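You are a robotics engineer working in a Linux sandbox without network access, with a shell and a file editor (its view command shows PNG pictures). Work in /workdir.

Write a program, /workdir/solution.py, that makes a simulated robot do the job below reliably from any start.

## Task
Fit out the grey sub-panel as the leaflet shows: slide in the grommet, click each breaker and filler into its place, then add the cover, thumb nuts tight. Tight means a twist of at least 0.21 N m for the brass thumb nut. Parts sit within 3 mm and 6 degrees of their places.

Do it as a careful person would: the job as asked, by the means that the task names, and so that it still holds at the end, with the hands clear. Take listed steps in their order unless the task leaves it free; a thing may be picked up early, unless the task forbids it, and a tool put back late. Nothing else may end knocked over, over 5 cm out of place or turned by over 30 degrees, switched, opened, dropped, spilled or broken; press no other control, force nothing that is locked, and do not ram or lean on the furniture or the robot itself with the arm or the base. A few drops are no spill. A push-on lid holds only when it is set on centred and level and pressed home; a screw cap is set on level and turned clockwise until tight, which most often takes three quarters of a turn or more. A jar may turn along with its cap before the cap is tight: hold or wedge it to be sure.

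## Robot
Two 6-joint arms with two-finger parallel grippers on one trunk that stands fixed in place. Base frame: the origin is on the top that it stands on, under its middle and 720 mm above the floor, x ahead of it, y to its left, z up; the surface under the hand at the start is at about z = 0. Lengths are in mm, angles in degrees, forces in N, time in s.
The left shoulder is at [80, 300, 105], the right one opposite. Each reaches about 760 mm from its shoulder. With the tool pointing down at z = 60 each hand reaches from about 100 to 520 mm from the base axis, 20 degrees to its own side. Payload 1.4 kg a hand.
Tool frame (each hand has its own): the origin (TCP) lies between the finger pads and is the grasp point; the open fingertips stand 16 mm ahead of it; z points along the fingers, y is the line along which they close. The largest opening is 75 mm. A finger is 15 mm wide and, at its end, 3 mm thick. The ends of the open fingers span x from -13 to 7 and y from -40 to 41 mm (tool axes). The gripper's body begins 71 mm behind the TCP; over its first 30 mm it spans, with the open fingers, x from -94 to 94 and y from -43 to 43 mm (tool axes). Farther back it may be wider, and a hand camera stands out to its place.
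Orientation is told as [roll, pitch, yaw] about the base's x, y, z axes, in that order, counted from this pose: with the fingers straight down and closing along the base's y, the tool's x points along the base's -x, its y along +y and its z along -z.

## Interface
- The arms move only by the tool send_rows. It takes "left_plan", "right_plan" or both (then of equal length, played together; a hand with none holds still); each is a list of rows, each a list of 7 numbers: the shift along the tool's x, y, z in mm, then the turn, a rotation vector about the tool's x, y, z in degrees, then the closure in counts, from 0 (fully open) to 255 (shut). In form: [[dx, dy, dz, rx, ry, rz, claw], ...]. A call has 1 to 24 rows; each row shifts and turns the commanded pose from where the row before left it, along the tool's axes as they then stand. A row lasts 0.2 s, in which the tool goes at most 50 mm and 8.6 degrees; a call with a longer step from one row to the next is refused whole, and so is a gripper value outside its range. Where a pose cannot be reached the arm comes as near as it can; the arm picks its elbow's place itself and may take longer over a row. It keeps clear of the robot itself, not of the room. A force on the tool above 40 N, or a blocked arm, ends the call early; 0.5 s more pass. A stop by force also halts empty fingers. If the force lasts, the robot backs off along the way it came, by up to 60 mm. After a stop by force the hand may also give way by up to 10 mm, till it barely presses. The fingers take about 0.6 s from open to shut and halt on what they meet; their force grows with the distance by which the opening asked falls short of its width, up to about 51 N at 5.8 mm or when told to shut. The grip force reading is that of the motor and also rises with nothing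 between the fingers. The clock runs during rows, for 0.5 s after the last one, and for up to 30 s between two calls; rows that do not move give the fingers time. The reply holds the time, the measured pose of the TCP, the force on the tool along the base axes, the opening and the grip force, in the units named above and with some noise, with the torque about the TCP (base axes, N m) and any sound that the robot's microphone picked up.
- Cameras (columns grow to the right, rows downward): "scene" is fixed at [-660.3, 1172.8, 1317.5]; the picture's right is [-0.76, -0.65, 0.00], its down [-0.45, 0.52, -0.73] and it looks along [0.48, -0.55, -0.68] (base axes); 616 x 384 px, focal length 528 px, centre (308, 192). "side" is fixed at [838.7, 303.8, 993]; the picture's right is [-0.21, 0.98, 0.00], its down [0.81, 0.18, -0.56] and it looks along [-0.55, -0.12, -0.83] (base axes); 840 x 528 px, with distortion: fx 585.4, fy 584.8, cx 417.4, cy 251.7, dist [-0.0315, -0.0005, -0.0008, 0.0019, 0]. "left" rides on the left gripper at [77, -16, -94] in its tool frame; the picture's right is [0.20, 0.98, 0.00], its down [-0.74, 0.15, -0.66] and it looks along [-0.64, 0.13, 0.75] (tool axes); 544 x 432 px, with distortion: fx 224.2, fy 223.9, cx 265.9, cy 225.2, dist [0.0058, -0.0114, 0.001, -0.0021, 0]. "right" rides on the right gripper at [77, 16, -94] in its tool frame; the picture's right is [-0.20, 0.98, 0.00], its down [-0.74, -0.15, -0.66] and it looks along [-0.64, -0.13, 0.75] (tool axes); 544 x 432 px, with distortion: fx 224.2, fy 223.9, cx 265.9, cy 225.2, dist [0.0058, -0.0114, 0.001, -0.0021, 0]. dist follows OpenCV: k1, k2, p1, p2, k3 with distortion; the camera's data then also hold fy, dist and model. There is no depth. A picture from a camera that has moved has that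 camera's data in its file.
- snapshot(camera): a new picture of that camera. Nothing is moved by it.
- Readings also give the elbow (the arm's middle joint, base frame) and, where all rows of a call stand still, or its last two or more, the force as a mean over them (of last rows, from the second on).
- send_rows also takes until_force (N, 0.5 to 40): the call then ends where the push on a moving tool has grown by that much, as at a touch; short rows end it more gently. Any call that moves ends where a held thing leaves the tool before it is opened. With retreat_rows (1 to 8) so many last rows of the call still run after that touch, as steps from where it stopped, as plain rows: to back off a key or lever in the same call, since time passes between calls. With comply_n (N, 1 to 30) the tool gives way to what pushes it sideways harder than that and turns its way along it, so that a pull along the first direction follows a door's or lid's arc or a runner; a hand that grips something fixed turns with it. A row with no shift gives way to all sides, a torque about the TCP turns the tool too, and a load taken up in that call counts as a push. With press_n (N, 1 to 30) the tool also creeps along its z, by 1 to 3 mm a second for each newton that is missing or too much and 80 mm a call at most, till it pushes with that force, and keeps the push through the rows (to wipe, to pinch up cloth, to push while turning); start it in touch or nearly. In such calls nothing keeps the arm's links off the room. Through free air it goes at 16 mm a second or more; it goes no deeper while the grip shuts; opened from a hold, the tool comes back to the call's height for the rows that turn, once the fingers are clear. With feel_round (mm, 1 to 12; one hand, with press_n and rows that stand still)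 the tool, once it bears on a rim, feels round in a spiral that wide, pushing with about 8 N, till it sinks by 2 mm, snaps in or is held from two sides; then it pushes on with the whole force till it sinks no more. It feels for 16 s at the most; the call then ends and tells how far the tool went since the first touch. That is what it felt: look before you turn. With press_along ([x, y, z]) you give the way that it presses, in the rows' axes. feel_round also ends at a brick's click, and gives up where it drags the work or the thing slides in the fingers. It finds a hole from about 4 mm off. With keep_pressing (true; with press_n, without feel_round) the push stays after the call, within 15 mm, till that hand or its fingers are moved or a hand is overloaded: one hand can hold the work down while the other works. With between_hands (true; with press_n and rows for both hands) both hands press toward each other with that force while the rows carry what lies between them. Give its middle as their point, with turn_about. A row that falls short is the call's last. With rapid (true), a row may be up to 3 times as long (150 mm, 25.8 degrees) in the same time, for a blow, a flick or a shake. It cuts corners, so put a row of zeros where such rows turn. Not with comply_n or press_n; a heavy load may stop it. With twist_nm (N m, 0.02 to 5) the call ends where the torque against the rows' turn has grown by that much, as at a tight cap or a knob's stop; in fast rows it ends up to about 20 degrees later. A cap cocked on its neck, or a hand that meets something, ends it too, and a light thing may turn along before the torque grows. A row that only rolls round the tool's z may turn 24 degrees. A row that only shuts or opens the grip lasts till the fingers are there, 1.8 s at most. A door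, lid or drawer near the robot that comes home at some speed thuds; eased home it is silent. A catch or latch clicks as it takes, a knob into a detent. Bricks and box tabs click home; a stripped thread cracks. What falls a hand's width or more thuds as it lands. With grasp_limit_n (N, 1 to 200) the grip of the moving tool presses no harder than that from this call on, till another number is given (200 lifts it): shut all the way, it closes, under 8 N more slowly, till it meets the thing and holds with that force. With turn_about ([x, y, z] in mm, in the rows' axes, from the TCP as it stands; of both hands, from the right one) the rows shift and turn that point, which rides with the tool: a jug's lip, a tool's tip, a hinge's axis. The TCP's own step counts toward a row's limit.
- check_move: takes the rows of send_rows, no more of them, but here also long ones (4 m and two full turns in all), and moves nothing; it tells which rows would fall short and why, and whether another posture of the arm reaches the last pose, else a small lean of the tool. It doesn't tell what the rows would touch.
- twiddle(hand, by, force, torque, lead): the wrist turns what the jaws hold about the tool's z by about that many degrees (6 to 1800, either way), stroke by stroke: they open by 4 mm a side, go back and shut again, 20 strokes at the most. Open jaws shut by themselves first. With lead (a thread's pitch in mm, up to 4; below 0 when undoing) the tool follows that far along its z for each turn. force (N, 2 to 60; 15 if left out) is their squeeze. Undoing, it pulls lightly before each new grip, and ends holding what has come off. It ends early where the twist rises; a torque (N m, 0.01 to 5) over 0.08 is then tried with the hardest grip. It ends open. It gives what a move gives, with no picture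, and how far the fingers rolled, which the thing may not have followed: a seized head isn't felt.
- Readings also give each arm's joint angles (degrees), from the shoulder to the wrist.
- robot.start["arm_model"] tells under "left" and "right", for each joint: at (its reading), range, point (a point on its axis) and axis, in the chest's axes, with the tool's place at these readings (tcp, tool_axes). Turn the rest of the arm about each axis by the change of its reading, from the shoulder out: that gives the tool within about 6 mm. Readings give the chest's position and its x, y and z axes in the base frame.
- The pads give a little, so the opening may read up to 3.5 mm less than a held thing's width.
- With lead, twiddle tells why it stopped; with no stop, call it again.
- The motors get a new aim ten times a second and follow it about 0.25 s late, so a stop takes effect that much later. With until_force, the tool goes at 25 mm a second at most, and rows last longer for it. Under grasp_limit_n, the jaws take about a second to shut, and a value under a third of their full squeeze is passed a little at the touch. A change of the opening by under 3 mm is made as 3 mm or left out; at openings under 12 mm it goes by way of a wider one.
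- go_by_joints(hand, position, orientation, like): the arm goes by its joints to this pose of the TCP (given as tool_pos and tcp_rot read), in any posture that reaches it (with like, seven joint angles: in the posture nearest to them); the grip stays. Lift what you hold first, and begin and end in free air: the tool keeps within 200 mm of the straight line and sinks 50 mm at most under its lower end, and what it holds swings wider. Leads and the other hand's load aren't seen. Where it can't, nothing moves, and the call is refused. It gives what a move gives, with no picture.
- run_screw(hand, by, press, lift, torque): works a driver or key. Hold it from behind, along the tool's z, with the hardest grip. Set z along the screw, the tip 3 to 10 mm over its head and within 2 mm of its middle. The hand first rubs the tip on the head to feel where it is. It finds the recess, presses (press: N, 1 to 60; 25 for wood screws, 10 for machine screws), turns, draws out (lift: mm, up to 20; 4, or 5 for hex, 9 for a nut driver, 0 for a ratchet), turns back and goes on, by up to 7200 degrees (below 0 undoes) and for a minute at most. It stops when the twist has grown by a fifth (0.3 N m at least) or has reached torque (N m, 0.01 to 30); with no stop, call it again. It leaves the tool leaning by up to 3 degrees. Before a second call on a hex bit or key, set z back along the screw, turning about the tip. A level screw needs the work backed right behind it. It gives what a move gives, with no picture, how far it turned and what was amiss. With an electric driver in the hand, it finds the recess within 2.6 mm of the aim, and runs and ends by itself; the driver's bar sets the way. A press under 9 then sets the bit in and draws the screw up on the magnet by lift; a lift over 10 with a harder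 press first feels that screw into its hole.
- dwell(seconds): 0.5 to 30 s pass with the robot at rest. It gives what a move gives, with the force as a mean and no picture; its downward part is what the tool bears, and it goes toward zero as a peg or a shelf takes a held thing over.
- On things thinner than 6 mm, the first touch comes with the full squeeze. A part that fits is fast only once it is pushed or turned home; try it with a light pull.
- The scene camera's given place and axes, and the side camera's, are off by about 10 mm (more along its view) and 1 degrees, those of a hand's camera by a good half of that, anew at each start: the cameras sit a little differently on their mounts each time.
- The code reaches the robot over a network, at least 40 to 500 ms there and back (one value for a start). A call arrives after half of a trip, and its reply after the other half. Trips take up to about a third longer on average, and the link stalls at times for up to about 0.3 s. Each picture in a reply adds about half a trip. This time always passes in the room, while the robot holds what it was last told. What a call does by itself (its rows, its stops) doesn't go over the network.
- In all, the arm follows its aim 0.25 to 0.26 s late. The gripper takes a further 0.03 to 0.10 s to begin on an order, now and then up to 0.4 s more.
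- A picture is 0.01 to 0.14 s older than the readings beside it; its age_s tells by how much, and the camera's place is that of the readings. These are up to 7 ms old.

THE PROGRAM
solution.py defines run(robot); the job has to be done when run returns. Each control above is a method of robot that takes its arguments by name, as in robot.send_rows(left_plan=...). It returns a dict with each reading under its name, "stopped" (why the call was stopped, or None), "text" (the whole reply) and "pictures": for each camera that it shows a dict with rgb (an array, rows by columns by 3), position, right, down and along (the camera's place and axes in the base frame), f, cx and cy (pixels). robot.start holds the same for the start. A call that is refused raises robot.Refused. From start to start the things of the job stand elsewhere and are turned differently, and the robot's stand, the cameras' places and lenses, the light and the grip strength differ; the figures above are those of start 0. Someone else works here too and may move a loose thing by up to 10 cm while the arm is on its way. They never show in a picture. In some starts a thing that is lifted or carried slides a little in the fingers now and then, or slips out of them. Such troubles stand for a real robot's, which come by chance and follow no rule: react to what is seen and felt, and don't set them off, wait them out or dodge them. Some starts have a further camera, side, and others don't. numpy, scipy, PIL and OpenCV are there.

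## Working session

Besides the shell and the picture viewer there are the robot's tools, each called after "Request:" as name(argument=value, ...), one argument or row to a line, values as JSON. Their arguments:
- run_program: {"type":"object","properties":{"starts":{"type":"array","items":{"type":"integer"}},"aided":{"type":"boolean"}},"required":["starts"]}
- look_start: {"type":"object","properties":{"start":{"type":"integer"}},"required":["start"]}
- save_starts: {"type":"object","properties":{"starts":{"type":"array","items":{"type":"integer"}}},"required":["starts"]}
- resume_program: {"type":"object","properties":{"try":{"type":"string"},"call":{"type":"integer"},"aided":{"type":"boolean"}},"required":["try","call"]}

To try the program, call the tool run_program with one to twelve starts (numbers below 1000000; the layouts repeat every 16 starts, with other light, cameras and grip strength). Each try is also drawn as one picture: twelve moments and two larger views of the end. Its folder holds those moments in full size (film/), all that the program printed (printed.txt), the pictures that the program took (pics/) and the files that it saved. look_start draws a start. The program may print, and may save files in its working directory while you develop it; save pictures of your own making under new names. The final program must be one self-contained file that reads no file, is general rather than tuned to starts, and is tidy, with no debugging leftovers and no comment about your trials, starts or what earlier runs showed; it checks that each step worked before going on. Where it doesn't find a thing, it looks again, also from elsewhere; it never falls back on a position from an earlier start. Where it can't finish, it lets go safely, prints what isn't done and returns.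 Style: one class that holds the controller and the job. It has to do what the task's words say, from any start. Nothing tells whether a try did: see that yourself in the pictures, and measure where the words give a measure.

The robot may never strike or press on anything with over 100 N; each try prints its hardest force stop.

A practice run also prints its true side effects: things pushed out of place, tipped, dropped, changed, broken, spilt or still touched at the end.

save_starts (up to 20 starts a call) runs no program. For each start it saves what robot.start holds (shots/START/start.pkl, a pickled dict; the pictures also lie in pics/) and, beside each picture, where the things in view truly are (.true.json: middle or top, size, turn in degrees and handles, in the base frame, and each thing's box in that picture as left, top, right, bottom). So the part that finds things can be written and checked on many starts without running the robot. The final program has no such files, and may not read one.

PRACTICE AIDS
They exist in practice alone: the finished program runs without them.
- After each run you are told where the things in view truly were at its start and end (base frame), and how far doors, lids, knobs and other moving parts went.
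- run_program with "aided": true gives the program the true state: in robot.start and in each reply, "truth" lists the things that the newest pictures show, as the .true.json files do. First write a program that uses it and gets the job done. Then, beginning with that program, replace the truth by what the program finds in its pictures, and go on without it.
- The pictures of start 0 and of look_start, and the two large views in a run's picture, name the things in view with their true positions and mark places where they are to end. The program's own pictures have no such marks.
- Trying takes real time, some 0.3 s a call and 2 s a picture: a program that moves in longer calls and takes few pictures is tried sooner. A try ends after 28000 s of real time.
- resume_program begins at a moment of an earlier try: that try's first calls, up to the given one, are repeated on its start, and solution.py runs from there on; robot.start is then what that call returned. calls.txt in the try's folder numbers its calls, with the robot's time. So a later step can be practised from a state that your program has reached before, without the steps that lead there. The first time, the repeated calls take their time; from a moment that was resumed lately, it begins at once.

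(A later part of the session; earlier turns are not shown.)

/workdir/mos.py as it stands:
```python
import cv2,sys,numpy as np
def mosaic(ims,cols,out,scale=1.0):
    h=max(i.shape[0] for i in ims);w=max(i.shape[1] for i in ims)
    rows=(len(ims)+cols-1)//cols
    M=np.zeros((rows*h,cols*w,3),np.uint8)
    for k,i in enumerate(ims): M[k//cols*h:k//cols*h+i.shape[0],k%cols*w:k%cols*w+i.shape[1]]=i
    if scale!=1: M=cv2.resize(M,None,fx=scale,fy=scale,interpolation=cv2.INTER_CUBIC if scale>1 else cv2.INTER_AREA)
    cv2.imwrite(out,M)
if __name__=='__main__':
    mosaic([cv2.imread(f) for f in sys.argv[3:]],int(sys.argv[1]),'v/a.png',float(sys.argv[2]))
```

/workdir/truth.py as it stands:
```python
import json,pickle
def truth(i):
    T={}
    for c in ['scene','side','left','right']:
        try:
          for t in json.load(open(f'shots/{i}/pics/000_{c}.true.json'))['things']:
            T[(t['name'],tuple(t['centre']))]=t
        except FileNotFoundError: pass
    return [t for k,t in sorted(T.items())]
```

```bash
cd /workdir; cat src/b_shapes.py src/c_sight.py
```

```text
# The hands, told for the right one; the left one is its mirror image in y.
OPEN_WIDTH = 75.0
CAMERA_PLACE = (77.4, 16.0, -93.4)
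CAMERA_AXES = ((-0.2029, 0.9792, 0), (-0.7382, -0.1528, -0.6571), (-0.6433, -0.1334, 0.7538))
FINGER_OUTLINES = {
    -1: ((5.9, -23.1, -70.9), (5.6, -23.4, -47.7), (5.6, -8.1, -10.8), (5.5, -5.5, 4.3), (5.7, -3.1, 16.3),
         (5.8, 0.3, 14.5), (-7.2, -0.4, 15.3), (-53.5, -2.3, -38.8)),
    1: ((-63.4, 2.6, -47.6), (-9.3, -1.0, 10.6), (4.8, -0.6, 16.5), (6.0, 1.9, 15.9), (5.7, 4.7, 1.3),
        (6.2, 6.6, -11.5), (5.8, 24.4, -53.5), (6.6, 23.7, -61.5), (-17.5, 16.7, -66.0)),
}


def camera_mount(side):
    mount = shift(*CAMERA_PLACE)
    mount[:3, :3] = Rotation.from_matrix(np.transpose(CAMERA_AXES)).as_matrix()
    return mount if side < 0 else np.diag([1, -1, 1, 1]) @ mount @ np.diag([-1, 1, 1, 1])


def arm_spheres(side, width):
    """Rows of (link, x, y, z, radius) that together cover an arm and its hand."""
    rows = [(1, 0, 0, z, 42) for z in (70, 135, 200, 264)]
    rows += [(2, x, 0, 60, 42) for x in (50, 115, 180, 245)] + [(3, 0, 0, -74, 48), (6, -44, 0, -120, 45)]
    rows += [(6, x, y, -83, 12) for x in (-82, -44, -4) for y in (-48, -16, 16, 48)]
    rows += [(6, x, y - 16 * side, z, 12) for x, z in ((88, -91), (96, -104), (70, -110)) for y in (-11, 11)]
    rows += [(6, 30, -8 * side, -115, 16)]
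    for z in (14.5, 9, 3, -4, -11, -22, -35, -48, -60):
        radius = np.interp(z, (-48, -11, 4, 16), (11.5, 4, 2.7, 1.5))
        for x in np.linspace(np.interp(z, (-48, 16), (-63, -7)) + radius, 6 - radius, 3):
            rows += [(6, x, sign * (width / 2 + radius), z, radius) for sign in (-1, 1)]
    return np.array(rows)


# The things are made of boxes. Each material has its usual colour on a top and on a side.
MATERIALS = {
    "wood": ((0.52, 0.40, 0.28), (0.52, 0.40, 0.28)),
    "steel": ((0.56, 0.57, 0.58), (0.38, 0.41, 0.43)),
    "floor": ((0.36, 0.39, 0.41), (0.36, 0.39, 0.41)),
    "base": ((0.20, 0.20, 0.21), (0.08, 0.08, 0.08)),
    "copper": ((0.90, 0.60, 0.42), (0.22, 0.12, 0.08)),
    "stud": ((0.75, 0.75, 0.75), (0.50, 0.52, 0.53)),
    "body": ((0.27, 0.27, 0.28), (0.13, 0.13, 0.13)),
    "blue": ((0.30, 0.45, 0.80), (0.10, 0.28, 0.60)),
    "yellow": ((0.85, 0.65, 0.25), (0.65, 0.45, 0.05)),
    "red": ((0.80, 0.20, 0.18), (0.55, 0.06, 0.06)),
    "green": ((0.25, 0.55, 0.28), (0.10, 0.35, 0.15)),
    "white": ((0.80, 0.78, 0.75), (0.58, 0.56, 0.53)),
    "plate": ((0.60, 0.61, 0.62), (0.40, 0.40, 0.40)),
    "rubber": ((0.13, 0.13, 0.14), (0.07, 0.07, 0.07)),
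    "brass": ((0.75, 0.52, 0.15), (0.50, 0.32, 0.05)),
    "other": ((0, 0, 0), (0, 0, 0)),
}
NUMBER = {name: number for number, name in enumerate(MATERIALS)}


def shape(boxes):
    """Boxes (material, x range, y range, z range[, pose]) as arrays, with points along their edges."""
    spans = np.array([box[1:4] for box in boxes], float)
    frames = np.array([box[4] if len(box) > 4 else np.eye(4) for box in boxes]) @ shift(*spans.mean(-1).T)
    half = np.ptp(spans, axis=-1) / 2
    corners = carry(frames, half[:, None] * list(itertools.product((-1, 1), repeat=3))).reshape(-1, 3)
    middle = (corners.min(0) + corners.max(0)) / 2
    radius = norm(corners - middle).max()
    edges = [np.zeros((0, 6))]
    for box, frame, size in zip(boxes, frames, half):
        for axis in np.flatnonzero(size > 1.9) if box[0] != "other" else ():
            count = max(1, int(2 * size[axis] / np.clip(radius / 25, 2.5, 8)))
            spots = np.roll(np.transpose(grid((2 * np.arange(count) + 1) / count - 1, (-1, 1), (-1, 1))), axis, 1)
            edges.append(np.c_[carry(frame, spots * size), np.tile(frame[:3, axis], (len(spots), 1))])
    return Record(frames=frames, half=half, material=np.array([NUMBER[box[0]] for box in boxes]),
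                  corners=corners, middle=middle, radius=radius, edges=np.vstack(edges))


def about(half, centre=0.0):
    return centre - half, centre + half


def ring(material, inner, outer, height, sides=12):
    chord = about(outer * np.tan(np.pi / sides))
    return [(material, (inner, outer), chord, height, turn(Z, 360 * i / sides)) for i in range(sides)]


PITCH = 25.4
ROW_X = 45.0
SEAT_Z = 14.0
RIM_Z = 55.6
STUD_Y = 103.0
STUD_TOP = 76.6
NOTCH = (-106.5, 0.0, 25.6)


def panel_boxes():
    """The panel's x points away from its notch."""
    boxes = [("floor", about(105), about(122), (0, 3)), ("steel", (105, 108), about(125), (0, RIM_Z)),
             ("steel", (-108, -105), about(18), (0, NOTCH[Z])), ("base", about(81.6), about(81.6), (3, SEAT_Z)),
             ("copper", about(8), about(78), (SEAT_Z, 15.8))]
    for s in (-1, 1):
        boxes += [("steel", about(105), about(1.5, s * 123.5), (0, RIM_Z)),
                  ("steel", (-108, -105), (s * 18, s * 125), (0, RIM_Z)),
                  ("steel", about(11.7), (s * 125, s * 146.8), (0, 2.5)),
                  ("stud", about(5.1), about(5.1, s * STUD_Y), (3, 54.7)),
                  ("stud", about(2.3), about(2.3, s * STUD_Y), (54.7, STUD_TOP))]
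        boxes += [("base", about(1.8, s * x), about(81.6), (SEAT_Z, 20.2)) for x in (13.2, 76.8)]
        boxes += [("copper", about(12, s * ROW_X), about(1.22, (i - 2.5) * PITCH), (SEAT_Z, 21.5)) for i in range(6)]
    return boxes


def breaker_boxes(colour, poles):
    """A breaker stands on its z = 0, with its length along x."""
    half = poles * PITCH / 2 - 0.4
    boxes = [("body", about(29), about(half), (0, 40)), (colour, about(18), about(half), (40, 54))]
    return boxes + ([("rubber", about(3.25), about(half - 6.2), (54, 61))] if colour != "white" else [])


def cover_boxes():
    """The cover's axes are the panel's when it is on."""
    sheet = (0, 2.5)
    boxes = [("plate", about(25), about(78), sheet), ("rubber", about(6.25), about(30), (sheet[1], 26))]
    for s in (-1, 1):
        boxes += [("plate", (s * 65, s * 108), about(125), sheet), ("plate", about(65), (s * 78, s * 125), sheet)]
    return boxes


POLES = {"green": 2, "red": 2, "blue": 1, "yellow": 1, "white": 1}
SHAPES = {
    **{colour: shape(breaker_boxes(colour, poles)) for colour, poles in POLES.items()},
    "panel": shape(panel_boxes()),
    "cover": shape(cover_boxes()),
    "grommet": shape([("rubber", about(2.2), about(18), (4, 34))]
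                     + [("rubber", (s * 2.2, s * 7), about(22), (0, 34)) for s in (-1, 1)]),
    "nut": shape(ring("brass", 3, 14, (7, 18)) + ring("brass", 3, 8, (0, 7), 8)),
    "leaflet": shape([("white", (0, 3), about(210), (0, 303), turn(Y, 29))]),
}


def gaps(points, frames, half):
    """The distance from each point to the nearest of the boxes; below zero inside one."""
    beyond = np.abs(carry(inverse(frames), points)) - half[:, None]
    return (norm(np.maximum(beyond, 0)) + np.minimum(beyond.max(-1), 0)).min(0)


def gather(things):
    """The boxes of several things, in the base frame."""
    return Record(frames=np.concatenate([thing.pose @ thing.shape.frames for thing in things]),
                  half=np.concatenate([thing.shape.half for thing in things]),
                  material=np.concatenate([thing.shape.material for thing in things]))


def cast(eye, rays, boxes):
    """For each ray: how far along it the first box lies, its material and how level the face is."""
    turned = boxes.frames[:, :3, :3]
    start = np.einsum("mij,mi->jm", turned, eye - boxes.frames[:, :3, 3])[..., None].astype(np.float32)
    slope = 1 / (turned.transpose(2, 0, 1).astype(np.float32) @ rays.T.astype(np.float32) + 1e-12)
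    middle, spread = -start * slope, boxes.half.T[..., None].astype(np.float32) * np.abs(slope)
    entries = middle - spread
    entry = entries.max(0)
    entry[(entry > (middle + spread).min(0)) | (entry < 0)] = np.inf
    box, ray = entry.argmin(0), np.arange(len(rays))
    hit = np.isfinite(entry[box, ray])
    level = np.where(hit, turned[box, Z, entries[:, box, ray].argmax(0)] ** 2, 1)
    return entry[box, ray], np.where(hit, boxes.material[box], NUMBER["wood"]), level


# Pictures are read as brightness, red against blue and green against both.
OPPONENTS = np.array([[1 / 3, 1 / 3, 1 / 3], [0.7, 0, -0.7], [-0.4, 0.8, -0.4]], np.float32)
TINTS = np.array(list(MATERIALS.values())) @ OPPONENTS.T


def project(lens, points):
    """The pixels at which points, told in the camera's frame, show."""
    depth = np.maximum(points[..., Z], 1.0)
    x, y = np.clip(points[..., X] / depth, -4, 4), np.clip(points[..., Y] / depth, -4, 4)
    k1, k2, p1, p2, _ = lens["dist"]
    r2 = np.minimum(x * x + y * y, 3)
    gain = 1 + r2 * (k1 + r2 * k2)
    return np.stack([lens["f"] * (x * gain + 2 * p1 * x * y + p2 * (r2 + 2 * x * x)) + lens["cx"],
                     lens["fy"] * (y * gain + p1 * (r2 + 2 * y * y) + 2 * p2 * x * y) + lens["cy"]], -1)


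def pixels_of(view, points):
    return project(view.lens, carry(inverse(view.camera), points))


def rays_of(view, pixels):
    """The directions, in the base frame, in which the pixels look."""
    lens = view.lens
    rays = np.c_[(pixels - (lens["cx"], lens["cy"])) / lens["f"], np.ones(len(pixels))]
    rays[:, :2] += (pixels - project(lens, rays)) / lens["f"]
    return rays @ view.camera[:3, :3].T


def on_level(view, pixels, height):
    """Where the pixels' rays meet a level plane."""
    eye, rays = view.camera[:3, 3], rays_of(view, pixels)
    return eye + rays * (height - eye[Z]) / np.minimum(rays[:, Z:], -1e-3)


def sample(image, pixels):
    """The image's values at the pixels; zero outside it."""
    spots = pixels.reshape(-1, 2).astype(np.float32)
    padded = np.resize(spots, (len(spots) // 256 + 1, 256, 2)) if len(spots) else np.zeros((1, 1, 2), np.float32)
    values = cv2.remap(image, padded, None, cv2.INTER_LINEAR).reshape(-1, *image.shape[2:])
    return values[:len(spots)].reshape(pixels.shape[:-1] + image.shape[2:])


def finger_outline(side, width):
    """For each finger, the corners of its outline as the hand's camera sees it, in the tool's frame."""
    return [((np.array(corners) + (0, sign * width / 2, 0)) * (1, -side, 1))[::-side]
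            for sign, corners in FINGER_OUTLINES.items()]


def hand_mask(lens, side, width, mount):
    """One where the hand does not hide the room from its camera."""
    clear = np.zeros(lens["rgb"].shape[:2], np.uint8)
    clear[4:-4, 4:-4] = 1
    rail = np.transpose(grid((4, -90), (-62, 62), (-67, -85)))
    for corners in finger_outline(side, width) + [rail]:
        hull = cv2.convexHull(project(lens, carry(inverse(mount), corners)).round().astype(np.int32))
        cv2.fillConvexPoly(clear, hull, 0)
        cv2.polylines(clear, [hull], True, 0, 7)
    return clear.astype(np.float32)


def seen_edges(view, thing, pose, others):
    """The thing's edges that should show: rows of point, direction and the colour step across them."""
    eye = view.camera[:3, 3]
    edges = thing.shape.edges
    edges = edges[sample(view.clear, pixels_of(view, carry(pose, edges[:, :3]))) > 0.99]
    boxes = gather([Record(shape=thing.shape, pose=pose)] + others)
    rays = carry(pose, edges[:, :3]) - eye
    shows = (cast(eye, rays, boxes)[0] > 0.996) & (rays @ view.camera[:3, Z] > 20)
    edges, rays = edges[shows], rays[shows]
    across = np.cross(rays, edges[:, 3:] @ pose[:3, :3].T)
    step, usable = 0, norm(across) > 0.25 * norm(rays)
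    across *= (norm(rays) / norm(across) / view.lens["f"])[:, None]
    for sign in (-1, 1):
        _, material, level = cast(eye, rays + sign * across, boxes)
        step = step + sign * (TINTS[material, 0] * level[:, None] + TINTS[material, 1] * (1 - level[:, None]))
        usable &= material != NUMBER["other"]
    usable &= norm(step) > 0.07
    return np.c_[edges[usable], step[usable] / norm(step[usable])[:, None]]


def edge_pixels(view, edges, pose):
    """Where the edges show, and the picture's directions across them."""
    points = carry(pose, edges[:, :3])
    pixels = pixels_of(view, points)
    along = pixels_of(view, points + edges[:, 3:6] @ pose[:3, :3].T) - pixels
    return points, pixels, along[:, ::-1] * (-1, 1) / (norm(along)[:, None] + 1e-9)


def find_steps(view, pixels, normals, steps, reach):
    """How far off, across each edge, the picture has its colour step, and how strong that is."""
    offsets = np.arange(-reach - 1.5, reach + 1.6, 0.5)
    spots = pixels[:, None] + offsets[:, None] * normals[:, None]
    along = 1.2 * normals[:, None, ::-1] * (1, -1)
    profile = np.einsum("ntc,nc->nt", sum(sample(view.colour, spots + k * along) for k in (-1, 0, 1)), steps) / 3
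    rise = (profile[:, 4:] + profile[:, 3:-1] - profile[:, 1:-3] - profile[:, :-4]) / 2
    before, here, after, offsets = rise[:, :-2], rise[:, 1:-1], rise[:, 2:], offsets[3:-3]
    merit = np.minimum(here, 0.12 + 0.2 * here) * np.exp(-0.5 * (offsets / (0.8 * reach)) ** 2)
    merit = np.where((here >= before) & (here > after), merit, -1)
    best = np.arange(len(pixels)), merit.argmax(1)
    fine = 0.25 * (before - after)[best] / np.minimum((before - 2 * here + after)[best], -1e-6)
    return np.where(merit[best] > 0, [offsets[best[1]] + fine, here[best]], 0)


def align(view, edges, pose, expected, spread, reaches):
    """Move the pose till its edges lie on the picture's, given an expected pose and its covariance."""
    stiffness = np.linalg.inv(spread)
    for reach in reaches:
        points, pixels, normals = edge_pixels(view, edges, pose)
        offsets, strength = find_steps(view, pixels, normals, edges[:, 6:], reach)
        local = carry(inverse(view.camera), points)
        pull = np.c_[normals, -(normals * local[:, :2]).sum(1) / local[:, Z]] * view.lens["f"] / local[:, Z:]
        pull = pull @ view.camera[:3, :3].T
        slopes = np.c_[pull, np.radians(np.cross(points - pose[:3, 3], pull))]
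        away, twist = twist_between(expected, pose), np.zeros(6)
        for tolerance in np.array([2, 2, 1, 1, 1]) * max(0.45, reach / 4):
            misfit = offsets - slopes @ twist
            weights = np.clip(strength / 0.08, 0, 1) ** 2 / (1 + (misfit / tolerance) ** 2) ** 2
            information = slopes.T @ (slopes * weights[:, None])
            evidence = slopes.T @ (weights * offsets)
            twist = np.linalg.solve(information + stiffness, evidence - stiffness @ away)
        pose = nudge(pose, twist)
    agrees = (np.abs(misfit) < 0.8) & (strength > 0.025)
    return Record(pose=pose, information=information, evidence=evidence - information @ twist, edges=edges,
                  agrees=agrees, share=agrees.sum() / max(len(edges), 1))


def rough_align(view, edges, pose, spread, blurs, random):
    """Seek the pose at which the edges best meet the blurred picture's, by rounds of random trials."""
    edges = edges[::len(edges) // 300 + 1]
    normals = edge_pixels(view, edges, pose)[2]
    wanted = (normals[:, :, None] * edges[:, None, 6:]).reshape(-1, 6)
    centre = np.zeros(6)
    for blur in blurs:
        smooth = cv2.GaussianBlur(view.colour, (0, 0), blur) * blur * 2.5
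        slopes = np.dstack(np.gradient(smooth, axis=(1, 0))) * view.clear[..., None]
        twists = random.multivariate_normal(centre, spread, 500)
        pixels = pixels_of(view, carry(nudge(pose, twists), edges[:, :3]))
        met = np.concatenate([sample(slopes[..., i:i + 3].copy(), pixels) for i in (0, 3)], -1)
        best = twists[np.argsort(-np.clip((met * wanted).sum(-1), -0.05, 0.12).sum(1))[:25]]
        centre, spread = best[:5].mean(0), np.cov(best.T) + 0.05 * spread
    return nudge(pose, centre)


# The robot's own mast and the feet of its arms.
FIXTURES = Record(kind="fixtures", pose=np.eye(4), shape=shape(
    [("other", about(50), about(50), (0, 90)), ("other", (-160, 30), about(30), (90, 900))]
    + [("other", (24, 103), about(102, side * SHOULDER_Y), (0, 8)) for side in (-1, 1)]
    + [("other", about(48, 60), about(48, side * SHOULDER_Y), (8, 150)) for side in (-1, 1)]))
```

```bash
cd /workdir; cat src/d_filter.py src/e_look.py
```

```text
class PanelFitter:
    """The controller and the job."""

    def __init__(self, robot):
        self.robot = robot
        self.random = np.random.default_rng(0)
        self.things = []
        self.panel = None
        self.covariance = np.diag(np.r_[TRUNK_ERRORS, ARM_ERRORS, ARM_ERRORS] ** 2)
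        self.trunk_errors = np.zeros(3)
        self.arms = [Record(name=name, side=side, states=3 + np.arange(len(ARM_ERRORS)) + i * len(ARM_ERRORS),
                            errors=np.zeros(len(ARM_ERRORS)), joints=None, claw=0, held=None,
                            lens=robot.start["pictures"][name], grey=np.zeros(3), finger_looks=0, panel_looks=0)
                     for i, (name, side) in enumerate((("right", -1), ("left", 1)))]
        self.read(robot.start)

    # What is known of the arms and the things: one Kalman filter.

    def read(self, reply):
        """Take in a reply's readings. Joints that have moved have new play."""
        for arm in self.arms:
            roll, pitch, yaw = reply[arm.name + "_tcp_rot"]
            tool = shift(*reply[arm.name + "_tool_pos"]) @ turn(Z, yaw) @ turn(Y, pitch) @ turn(X, roll) @ DOWN
            joints = solve_joints(arm.side, tool)
            if arm.joints is not None:
                kept, play = np.exp(-norm(joints - arm.joints) / 25 - np.abs(joints - arm.joints) / 10), arm.states[PLAY]
                arm.errors[PLAY] *= kept
                self.covariance[play] *= kept[:, None]
                self.covariance[:, play] *= kept
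                self.covariance[play, play] += ARM_ERRORS[PLAY] ** 2 * (1 - kept**2)
            arm.joints, arm.width = joints, reply[arm.name + "_grip_width"]

    def trunk(self):
        height, roll, pitch = self.trunk_errors
        return shift(z=height) @ turn(X, roll) @ turn(Y, pitch)

    def links(self, arm, joints=None):
        """Where the arm's links and its tool truly are at these readings, by default the present ones."""
        joints = arm.joints if joints is None else joints
        bias = (error_terms(arm.side, joints) * arm.errors[JOINT_ERRORS].reshape(4, 6)).sum(-2)
        links = self.trunk() @ chain(arm.side, joints + bias)
        links[..., 6, :, :] = links[..., 6, :, :] @ shift(*arm.errors[HAND_ERROR])
        return links

    def joints_for(self, arm, tool):
        """The readings at which the tool truly has these poses."""
        true = solve_joints(arm.side, inverse(self.trunk()) @ tool @ shift(*-arm.errors[HAND_ERROR]))
        return true - (error_terms(arm.side, true - arm.errors[:6]) * arm.errors[JOINT_ERRORS].reshape(4, 6)).sum(-2)

    def tool(self, arm):
        return self.links(arm)[6]

    @staticmethod
    def mount(arm):
        return nudge(camera_mount(arm.side), arm.errors[MOUNT_ERROR])

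    def add(self, kind, pose, doubt=(60, 60, 20)):
        """Enter a thing that rests somewhere; its x, y and yaw join the filter."""
        count = len(self.covariance)
        self.covariance = np.pad(self.covariance, (0, 3))
        self.covariance[count:, count:] = np.diag(np.square(doubt))
        thing = Record(number=count, kind=kind, shape=SHAPES[kind], pose=pose, states=np.arange(count, count + 3), sightings=0)
        self.things.append(thing)
        return thing

    def sensitivity(self, arm, thing, pose):
        """How the thing's pose, as the arm's camera sees it, changes with each state."""
        links, slopes = self.links(arm), np.zeros((6, len(self.covariance)))
        axes = np.r_[links[range(6), :3, JOINT_AXES], links[6, :3, :3].T, np.eye(3)[:2]]
        pivots = np.r_[links[:6, :3, 3], np.tile((links[6] @ self.mount(arm))[:3, 3], (3, 1)), np.zeros((2, 3))]
        turns = -np.c_[np.radians(np.cross(axes, pose[:3, 3] - pivots)), axes].T
        shifts = np.r_[-links[6, :3, :3], np.zeros((3, 3))]
        slopes[:, arm.states[MOUNT_ERROR]] = np.c_[shifts, turns[:, 6:9]]
        if thing:
            slopes[:, arm.states[JOINT_ERRORS]] = np.tile(turns[:, :6], 4) * error_terms(arm.side, arm.joints).ravel()
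            slopes[:, arm.states[HAND_ERROR]] = shifts
            slopes[Z, 0], slopes[:, 1:3] = -1, turns[:, 9:]
            slopes[[0, 1, 5], thing.states] = 1
        return slopes

    def absorb(self, view, thing, fit, floor):
        """Correct the filter by the fit of a thing, or with none of the fingers; floor is a fit's own error."""
        arm, before = view.arm, view.camera
        softening = np.linalg.inv(np.eye(6) + fit.information @ np.diag(np.repeat(floor, 3) ** 2))
        information, evidence = softening @ fit.information, softening @ fit.evidence
        change = np.zeros(len(self.covariance))
        for _ in range(3):
            moved = view.camera @ inverse(before)
            axes, seen = np.kron(np.eye(2), moved[:3, :3]), moved @ fit.pose
            slopes = axes.T @ self.sensitivity(arm, thing, seen)
            miss = axes.T @ twist_between(thing.pose if thing else self.tool(arm), seen) + slopes @ change
            reach = self.covariance @ slopes.T
            gain = reach @ np.linalg.inv(np.eye(6) + information @ slopes @ reach)
            step = gain @ (information @ miss + evidence) - change
            change += step
            self.trunk_errors += step[:3]
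            for other in self.arms:
                other.errors += step[other.states]
            for other in self.things:
                x, y, yaw = step[other.states]
                other.pose = nudge(other.pose, (x, y, 0, 0, 0, yaw))
            view.camera = self.tool(arm) @ self.mount(arm)
        self.covariance -= gain @ information @ reach.T
        self.covariance = (self.covariance + self.covariance.T) / 2

    # Looking.

    def view_of(self, arm, picture):
        """A hand camera's picture, white-balanced on the grey fingers, which also tell how it is mounted."""
        rgb = picture["rgb"].astype(np.float32) / 255
        mask = hand_mask(picture, arm.side, arm.width, self.mount(arm))
        arm.grey += np.median(rgb[cv2.erode(1 - mask, np.ones((31, 31))) > 0], 0) + 0.01
        rgb *= arm.grey.mean() / arm.grey
        view = Record(arm=arm, lens=picture, rgb=rgb, colour=rgb @ OPPONENTS.T, clear=np.ones_like(mask),
                      camera=self.tool(arm) @ self.mount(arm))
        if arm.finger_looks < 4 and arm.width > OPEN_WIDTH - 1:
            self.fit_fingers(view)
        view.clear = hand_mask(picture, arm.side, arm.width, self.mount(arm))
        return view

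    def fit_fingers(self, view):
        arm, rows = view.arm, []
        for corners in finger_outline(arm.side, arm.width):
            for start, end in zip(corners, corners[1:]):
                count = max(2, int(norm(end - start) / 2.5))
                rows += [(*(start + (end - start) * (i + 0.5) / count), *(start - end) / norm(end - start), 0.6, 0.8, 0)
                         for i in range(count)]
        edges, tool = np.array(rows), self.tool(arm)
        slopes = self.sensitivity(arm, None, tool)
        spread = slopes @ self.covariance @ slopes.T
        start = tool if arm.finger_looks else rough_align(view, edges, tool, 2 * spread, (5, 3, 2), self.random)
        fit = align(view, edges, start, tool, spread, (4, 3, 2, 2))
        if fit.share > 0.55:
            self.absorb(view, None, fit, (0.3, 0.1))
            arm.finger_looks += 1
        return fit

    def body(self, arm):
        """An arm's links and hand as boxes, for the other arm to avoid and for pictures to leave out."""
        links = self.links(arm)
        boxes = [("other", about(42), about(42), (0, 300), links[1]), ("other", (0, 290), about(42), (10, 105), links[2]),
                 ("other", about(48), about(48), (-120, 0), links[3]),
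                 ("other", (-94, 107), about(60), (-166, -70), links[6]), ("other", (-65, 7), about(60), (-70, 16), links[6])]
        return Record(kind="arm", shape=shape(boxes), pose=np.eye(4))

    def scenery(self, view, thing=None):
        """Whatever else may show in a picture."""
        others = [other for other in self.things if other is not thing]
        return others + [FIXTURES] + [self.body(arm) for arm in self.arms if arm is not view.arm]

    def fit(self, view, thing, start, expected, spread, reach=7):
        """Fit a thing's edges to a picture."""
        eye = view.camera[:3, 3]
        line = carry(start, thing.shape.middle[None])[0] - eye
        others = []
        for other in self.scenery(view, thing):
            offset = carry(other.pose, other.shape.middle[None])[0] - eye
            aside = norm(np.cross(offset, line)) / norm(line)
            if aside < other.shape.radius + 1.5 * thing.shape.radius * max(1, norm(offset) / norm(line)):
                others.append(other)
        fit = Record(pose=start)
        for reaches in ((reach, 0.6 * reach + 1, 3), (3, 2, 2)):
            edges = seen_edges(view, thing, fit.pose, others)
            if len(edges) < 12:
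                return None
            fit = align(view, edges, fit.pose, expected, spread, reaches)
        away = twist_between(expected, fit.pose)
        fit.surprise = away @ np.linalg.solve(spread, away)
        return fit

    def spread_of(self, view, thing):
        slopes = self.sensitivity(view.arm, thing, thing.pose)
        return slopes @ self.covariance @ slopes.T + np.diag(np.repeat((0.5, 0.2), 3) ** 2)

    def track(self, view, thing):
        """Measure a known thing anew. True: it is there. False: it should show but doesn't. None: can't tell."""
        middle = carry(thing.pose, thing.shape.middle[None])
        distance = norm(middle[0] - view.camera[:3, 3])
        outline = pixels_of(view, carry(thing.pose, thing.shape.corners))
        showing = sample(view.clear, outline).mean()
        if showing < (0.5 if thing.shape.radius < 100 else 0.2) or distance > 330 + thing.shape.radius:
            return None
        spread = self.spread_of(view, thing)
        doubt = np.sqrt(np.trace(spread[:3, :3])) + np.radians(np.sqrt(np.trace(spread[3:, 3:]))) * thing.shape.radius / 2
        doubt *= view.lens["f"] / distance
        for rough in (False, True) if doubt < 5 else (True, True):
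            start = thing.pose
            if rough:
                edges = seen_edges(view, thing, start, [])
                if len(edges) < 20:
                    return None
                start = rough_align(view, edges, start, 4 * spread, (5, 3.5, 2.5, 2), self.random)
            fit = self.fit(view, thing, start, thing.pose, spread)
            if not fit or len(fit.edges) < 0.45 * thing.shape.radius + 15:
                return None
            if fit.share > 0.5 and fit.surprise < 30:
                self.absorb(view, thing, fit, (0.15, 0.04) if thing is self.panel else (0.8, 1.0))
                thing.sightings += 1
                return True
        return False

    def bar_guesses(self, view):
        """Poses of the panel, from patches that could be its copper bus bar."""
        redness = np.minimum(view.colour[..., 1], view.colour[..., 1] - 2 * view.colour[..., 2])
        warm = (redness > 0.045) & (view.colour[..., 0] > 0.3) & (view.clear > 0)
        _, labels, stats, _ = cv2.connectedComponentsWithStats(cv2.erode(warm.astype(np.uint8), np.ones((3, 3))))
        for label in np.flatnonzero((stats[:, 4] > 120) & (stats[:, 4] < 9000)):
            spots = on_level(view, np.argwhere(labels == label)[:, ::-1], 16)[:, :2]
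            centre, sides, angle = cv2.minAreaRect(spots.astype(np.float32))
            if 8 < min(sides) < 26 and 60 < max(sides) < 210:
                yaw = (angle + 90 * (sides[0] > sides[1]) + 90) % 180 - 90
                for slide in {0, *np.round(np.array([-1, 1]) * max(0, 78 - max(sides) / 2) / 15) * 15}:
                    yield shift(*centre) @ turn(Z, yaw) @ shift(y=slide)

    def seek_panel(self, view):
        """Find the panel without trusting the arm's readings."""
        for guess in self.bar_guesses(view):
            panel = self.panel or self.add("panel", guess)
            ray = (guess[:3, 3] - view.camera[:3, 3]) / norm(guess[:3, 3] - view.camera[:3, 3])
            loose = np.diag(np.square([3.0, 3, 3, 4, 4, 3]))
            loose[:3, :3] += 20**2 * np.outer(ray, ray) + 10**2 * np.outer(guess[:3, Y], guess[:3, Y])
            edges = seen_edges(view, panel, guess, [])
            if len(edges) > 300:
                start = rough_align(view, edges, guess, loose, (7, 5, 3.5, 2.5, 2), self.random)
                fit = self.fit(view, panel, start, panel.pose, self.spread_of(view, panel))
                if fit and fit.share > 0.53 and fit.agrees.sum() > 230 and fit.surprise < 30:
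                    self.absorb(view, panel, fit, (0.15, 0.04))
                    self.panel = panel
                    return True
            if not self.panel:
                self.things.remove(panel)
        return False
```

```bash
cd /workdir; cat dev.py dat.py t4.py gather.py
```

```text
import glob,pickle,time,sys
from dat import *
exec(''.join(open(f).read() for f in sorted(glob.glob('src/[a-y]_*.py'))))
np.set_printoptions(precision=2,suppress=True,linewidth=200)
def fake(D):
    st=dict(D[0]['read']);st['pictures']={'left':D[0],'right':D[1]};return Record(start=st)
def drawfit(view,fits,s=1.0,text='',rows=350):
    im=cv2.resize((255*np.clip(view.rgb[:,:,::-1],0,1)**.8).astype(np.uint8),None,fx=s,fy=s,interpolation=cv2.INTER_CUBIC)
    for u,ok in fits:
        for p,w in zip(u,ok): cv2.circle(im,tuple((((p+.5)*s-.5)*16).astype(int).tolist()),12,(0,255,0) if w else (0,0,255),-1,cv2.LINE_AA,4)
    im=im[:int(rows*s)].copy();cv2.putText(im,text,(2,im.shape[0]-6),0,.6,(0,255,255),2);return im
def dots(view,fit): return edge_pixels(view,fit.edges,fit.pose)[1],fit.agrees
from truth import truth
KIND={'blue':'blue','yellow':'yellow','red':'red','green':'green','white':'white','black':'grommet','grey':'cover','brass':'nut','leaflet':'leaflet'}
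def true_things(s):
    out=[]
    for t in truth(s%16):
        k=KIND.get(t['name'].split()[0])
        if not k: continue
        x,y,z=t['centre'];a=t['yaw']
        if k in POLES and t['tilt']>45: T=shift(x,y,POLES[k]*PITCH/2-.4)@turn(Z,a+180*(k=='white'))@turn(Y,90)@turn(Z,90)@shift(z=-SHAPES[k].middle[2])
        elif k=='leaflet': T=shift(x,y)@turn(Z,a+90)@shift(-96.5)
        else: T=shift(x,y)@turn(Z,a+90*(k in('cover','grommet')))
        out.append((k,T))
    return out
def calibrate(s,verbose=False):
    D=data(s)[0];J=PanelFitter(fake(D));out=[];ab=J.absorb
    def absorb(view,thing,fit,floor):
        if thing and thing.kind=='panel':
            w=twist_between(thing.pose,fit.pose);out.append('%s%.1f/%.1f'%(view.arm.name[0],norm(w[:3]),norm(w[3:])))
        ab(view,thing,fit,floor)
    J.absorb=absorb
    for i,d in enumerate(D):
        J.read(d['read']);arm=J.arms[d['hand']=='left'];v=J.view_of(arm,d)
        ok=arm.panel_looks>=2 and J.track(v,J.panel) or J.seek_panel(v)
        arm.panel_looks+=ok
    J.absorb=ab
    if verbose: print(s,' '.join(out));print('  ',J.panel.pose[:2,3],J.arms[0].errors[:6],J.arms[1].errors[:6],np.sqrt(np.diag(J.covariance))[:6])
    return J,D
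import pickle,glob,cv2,numpy as np
from mos import mosaic
def data(s): return pickle.load(open(sorted(glob.glob(f'runs/00[56]_start{s}/data.pkl'))[-1],'rb'))
S=[0,1,2,5,6,9,10,11,12]
if __name__=='__main__':
    ims=[]
    for s in S:
        D=data(s)[0]
        for i in (4,11): 
            im=D[i]['rgb'][:340,:,::-1].copy();cv2.putText(im,f'{s}:{i}',(2,330),0,.8,(0,255,255),2);ims.append(im)
    mosaic(ims,4,'v/a.png',.8)
from dev import *
ims=[];R=[]
for s in S:
    J,D=calibrate(s,True)
    T=[J.add(k,P,(4,4,2) if k!='leaflet' else (10,10,2)) for k,P in true_things(s)];T0=[t.pose.copy() for t in T]
    for i,d in enumerate(D):
        J.read(d['read']);arm=J.arms[d['hand']=='left'];v=J.view_of(arm,d);J.track(v,J.panel);fs=[]
        for t in T:
            r=J.track(v,t)
            if r is not None:
                f=J.fit(v,t,t.pose,t.pose,J.spread_of(v,t))
                if f: fs.append(dots(v,f));d.setdefault('fits',[]).append((t.kind,r,f.share,f.pose));R.append((t.kind,r,f.share))
        if i in(5,10,12,20,24): ims.append(drawfit(v,fs,text=f'{s}:{i}'))
        d['camera']=v.camera;d['view']=Record(rgb=v.rgb,clear=v.clear)
    W=np.array([twist_between(a,t.pose) for a,t in zip(T0,T) if t.kind!='leaflet' and t.sightings]);print('   vs truth',W.mean(0)[:2],W.std(0)[:2],J.trunk_errors,[(t.kind,t.sightings) for t in T if t.sightings==0],[twist_between(a,t.pose)[[0,1,5]] for a,t in zip(T0,T) if t.kind=='leaflet'])
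    pickle.dump((D,[(t.kind,t.pose,t.sightings) for t in J.things]),open(f'cal{s}.pkl','wb'))
for k in SHAPES: 
    a=np.array([r[1:] for r in R if r[0]==k])
    if len(a): print(k,len(a),a.mean(0),np.percentile(a[:,1],[10,50,90]))
mosaic(ims[1:45:5],3,'v/a.png')
import pickle,time
def readpose(r,h):
    a,b,c=r[h+'_tcp_rot'];return shift(*r[h+'_tool_pos'])@turn(Z,c)@turn(Y,b)@turn(X,a)@DOWN
def fmask(lens,side):
    M=np.zeros((432,544),np.uint8);C=inverse(camera_mount(side))
    for s,o in FINGER_OUTLINES.items():
        P=(np.array(o)+[0,s*37.5,0])*[1,-side,1];cv2.fillConvexPoly(M,cv2.convexHull(project(lens,carry(C,P)).astype(np.int32)),1)
    M[330:]=1
    return cv2.dilate(M,np.ones((9,9)))
class G:
    def __init__(s,robot):
        s.r=robot;s.last=robot.start;s.aim={h:readpose(s.last,h) for h in('left','right')};s.data=[];s.trace=[]
        L=[t for t in robot.start['truth']['things'] if t['name']=='leaflet'] if isinstance(robot.start['truth'],dict) else [t for t in robot.start['truth'] if t['name']=='leaflet']
        s.py=L[0]['centre'][1] if L else -245
        s.room=shape([('other',about(5),about(230),(0,310),shift(515,s.py)@turn(Y,29)),('other',(720,900),about(2000),(0,900)),('other',(-200,900),(s.py+690,s.py+900),(0,900)),('other',(-150,50),about(50),(0,900)),('other',about(2000),about(2000),(-100,80))])
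    def q(s,h): return solve_joints(1 if h=='left' else -1,readpose(s.last,h))
    def pts(s,side,Q):
        S=arm_spheres(side,75);F=chain(side,Q)[:,S[:,0].astype(int)]
        return np.einsum('nkij,kj->nki',F[...,:3,:3],S[:,1:4])+F[...,:3,3],S[:,4]
    def clear(s,h,Q):
        side=1 if h=='left' else -1;P,r=s.pts(side,Q);o,ro=s.pts(-side,s.q('right' if h=='left' else 'left')[None])
        d=(gaps(P.reshape(-1,3),s.room.frames,s.room.half).reshape(len(Q),-1)-r).min(1)
        k=np.r_[0:29,29:len(r):12]
        return np.minimum(d,(norm(P[:,k,None]-o[0,k])-r[k,None]-ro[k]).min((1,2))-30)
    def go(s,h,q1,pool):
        side=1 if h=='left' else -1;q0=s.q(h);need=min(25,s.clear(h,q0[None])[0]-3)
        cost=lambda a,b:np.abs(a-b).max(-1)
        for via in [None]+list(pool[np.argsort(cost(pool,q0)+cost(pool,q1))[:60]]):
            way=[q0,q1] if via is None else [q0,via,q1]
            if all(s.clear(h,np.linspace(a,b,20)).min()>need for a,b in zip(way,way[1:])): break
        else: print('no route');return False
        rows=[];T=s.aim[h];way[0]=solve_joints(side,T)
        for a,b in zip(way,way[1:]):
            F=chain(side,np.linspace(a,b,11))[:,6];st=max(max(norm(t[:3])/45,norm(t[3:])/8) for t in map(twist_between,F,F[1:]))
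            for N in chain(side,np.linspace(a,b,int(st*10)+2))[1:,6]:
                rows.append([*map(float,twist_between(np.eye(4),inverse(T)@N)),0]);T=N
        s.aim[h]=T
        for i in range(0,len(rows),24):
            s.last=s.r.send_rows(**{h+'_plan':rows[i:i+24]})
            if s.last['stopped']: print(s.last['stopped']);raise SystemExit
        s.trace.append((h,way,s.q(h)));s.way=way
        return True
    def shot(s,h,tag):
        r=s.r.snapshot(camera=h);d=dict(r['pictures'][h]);d.update(hand=h,tag=tag,read={k:v for k,v in s.last.items() if k not in('pictures','text')},truth=r.get('truth'),way=getattr(s,'way',None));s.data.append(d)
        if tag=='cal' and len(s.data)%3==0:
            d['later']={k:v for k,v in s.r.dwell(seconds=1).items() if k not in('pictures','text')}
    def run(s):
        rng=np.random.default_rng(int(abs(s.py)*7+s.last['left_tool_pos'][2]*10));pools={}
        for h,side in(('left',1),('right',-1)):
            Q=rng.uniform([-120,-25,-65,-25,-35,-110],[120,55,40,-5,35,110],(4000,6));F=chain(side,Q)[:,6];Q=Q[(F[:,2,3]>125)&(F[:,2,3]<230)];pools[h]=Q
            s.shot(h,'start')
        park={}
        for h,side in(('left',1),('right',-1)):
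            for a in(100,60,30,0):
                q=np.array([side*a,-20,22,-6,0,0.])
                if s.clear(h,q[None])[0]>25: break
            park[h]=q;s.go(h,q,pools[h][s.clear(h,pools[h])>35])
        x,y=grid(np.arange(0,570,30.),np.arange(-540,640,30.)+s.py);cells=np.c_[x,y,x*0+15];cells=cells[~((x>520)&(abs(y-s.py)<210))];want=np.ones(len(cells))
        for h,side in(('right',-1),('left',1)):
            Q=pools[h];Q=Q[s.clear(h,Q)>35];C=chain(side,Q)[:,6]@camera_mount(side);lens=s.r.start['pictures'][h];M=fmask(lens,side)
            def sees(P,far,steep):
                L=carry(inverse(C),P);u=project(lens,L).astype(int);ok=(u[...,0]>25)&(u[...,0]<519)&(u[...,1]>15)&(u[...,1]<330)&(L[...,2]>0)
                return ok&(M[np.clip(u[...,1],0,431),np.clip(u[...,0],0,543)]==0)&(norm(L)<far)&(C[:,2,3,None]-15>steep*norm(L))
            x,y=grid(np.arange(-100,101,40.)+300,np.arange(-120,121,40.)+s.py);n=sees(np.c_[x,y,x*0+15],460,.5).mean(1);good=np.where(n>.7*n.max())[0];V=sees(cells,380,.62)
            for k in range(6):
                c=rng.choice(good,min(4,len(good)));i=c[np.abs(Q[c]-s.q(h)).max(1).argmin()]
                if s.go(h,Q[i],Q): s.shot(h,'cal');want[V[i]]*=.3
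            mine=(cells[:,1]*side>-60)
            for k in range(12):
                gain=V@(want*mine);i=(gain/(1+np.abs(Q-s.q(h)).max(1)/150)).argmax()
                if gain[i]<9: break
                if s.go(h,Q[i],Q): s.shot(h,'survey')
                want[V[i]]*=.3
            s.go(h,park[h],Q)
def run(robot):
    g=G(robot);t=time.time()
    try: g.run()
    finally: pickle.dump((g.data,g.trace),open('data.pkl','wb'));print(len(g.data),'pictures',g.last['time_s'],time.time()-t)
```

View /workdir/start0/pics/000_side.png

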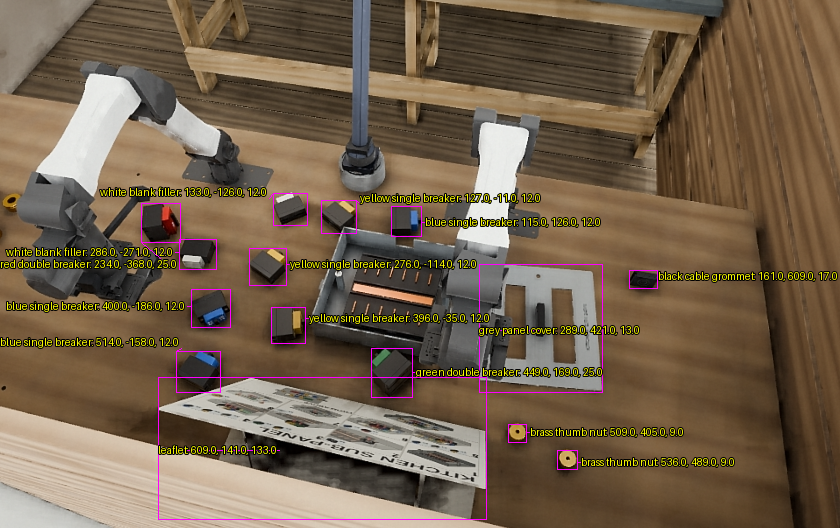

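```bash
cd /workdir; cat truth.py; python3 dat.py; ls shots; ls runs/006_start0; python3 - <<'E'
from truth import truth
for t in truth(0): print(t)
E
```

```text
import json,pickle
def truth(i):
    T={}
    for c in ['scene','side','left','right']:
        try:
          for t in json.load(open(f'shots/{i}/pics/000_{c}.true.json'))['things']:
            T[(t['name'],tuple(t['centre']))]=t
        except FileNotFoundError: pass
    return [t for k,t in sorted(T.items())]
0
1
10
11
12
13
14
15
2
3
4
5
6
7
8
9
calls.txt
data.pkl
film
film.png
pics
printed.txt
solution.py
{'name': 'black cable grommet', 'centre': [161.0, 609.0, 17.0], 'size': [44.0, 14.0, 34.0], 'yaw': 90.0, 'tilt': 0, 'foot_top_z': [0.0, 34.0]}
{'name': 'blue single breaker', 'centre': [115.0, 126.0, 12.0], 'size': [25.0, 58.0, 61.0], 'yaw': 104.0, 'tilt': 90, 'foot_top_z': [0.0, 25.0]}
{'name': 'blue single breaker', 'centre': [400.0, -186.0, 12.0], 'size': [25.0, 58.0, 61.0], 'yaw': 41.0, 'tilt': 90, 'foot_top_z': [0.0, 25.0], 'box': [337, 77, 434, 170]}
{'name': 'blue single breaker', 'centre': [514.0, -158.0, 12.0], 'size': [25.0, 58.0, 61.0], 'yaw': 167.0, 'tilt': 90, 'foot_top_z': [0.0, 25.0], 'box': [366, 204, 430, 254]}
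{'name': 'brass thumb nut', 'centre': [509.0, 405.0, 9.0], 'size': [28.0, 28.0, 18.0], 'yaw': -110.0, 'tilt': 0, 'foot_top_z': [0.0, 18.0]}
{'name': 'brass thumb nut', 'centre': [536.0, 489.0, 9.0], 'size': [28.0, 28.0, 18.0], 'yaw': -58.0, 'tilt': 0, 'foot_top_z': [0.0, 18.0]}
{'name': 'green double breaker', 'centre': [449.0, 169.0, 25.0], 'size': [50.0, 58.0, 61.0], 'yaw': -121.0, 'tilt': 90, 'foot_top_z': [0.0, 50.0]}
{'name': 'grey panel cover', 'centre': [289.0, 421.0, 13.0], 'size': [250.0, 216.0, 26.0], 'yaw': 7.0, 'tilt': 0, 'foot_top_z': [0.0, 26.0]}
{'name': 'leaflet', 'centre': [609.0, 141.0, 133.0], 'size': [420.0, 193.0, 265.0], 'yaw': -91.0, 'tilt': 0, 'foot_top_z': [0.0, 265.0], 'box': [432, 197, 571, 445]}
{'name': 'red double breaker', 'centre': [234.0, -368.0, 25.0], 'size': [50.0, 58.0, 61.0], 'yaw': 114.0, 'tilt': 90, 'foot_top_z': [0.0, 50.0], 'box': [77, -23, 110, -12]}
{'name': 'white blank filler', 'centre': [133.0, -126.0, 12.0], 'size': [25.0, 58.0, 54.0], 'yaw': 40.0, 'tilt': 90, 'foot_top_z': [0.0, 25.0]}
{'name': 'white blank filler', 'centre': [286.0, -271.0, 12.0], 'size': [25.0, 58.0, 54.0], 'yaw': -174.0, 'tilt': 90, 'foot_top_z': [0.0, 25.0], 'box': [226, -26, 328, 32]}
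{'name': 'yellow single breaker', 'centre': [127.0, -11.0, 12.0], 'size': [25.0, 58.0, 61.0], 'yaw': 150.0, 'tilt': 90, 'foot_top_z': [0.0, 25.0]}
{'name': 'yellow single breaker', 'centre': [276.0, -114.0, 12.0], 'size': [25.0, 58.0, 61.0], 'yaw': 156.0, 'tilt': 90, 'foot_top_z': [0.0, 25.0]}
{'name': 'yellow single breaker', 'centre': [396.0, -35.0, 12.0], 'size': [25.0, 58.0, 61.0], 'yaw': 110.0, 'tilt': 90, 'foot_top_z': [0.0, 25.0], 'box': [513, 60, 569, 154]}
```

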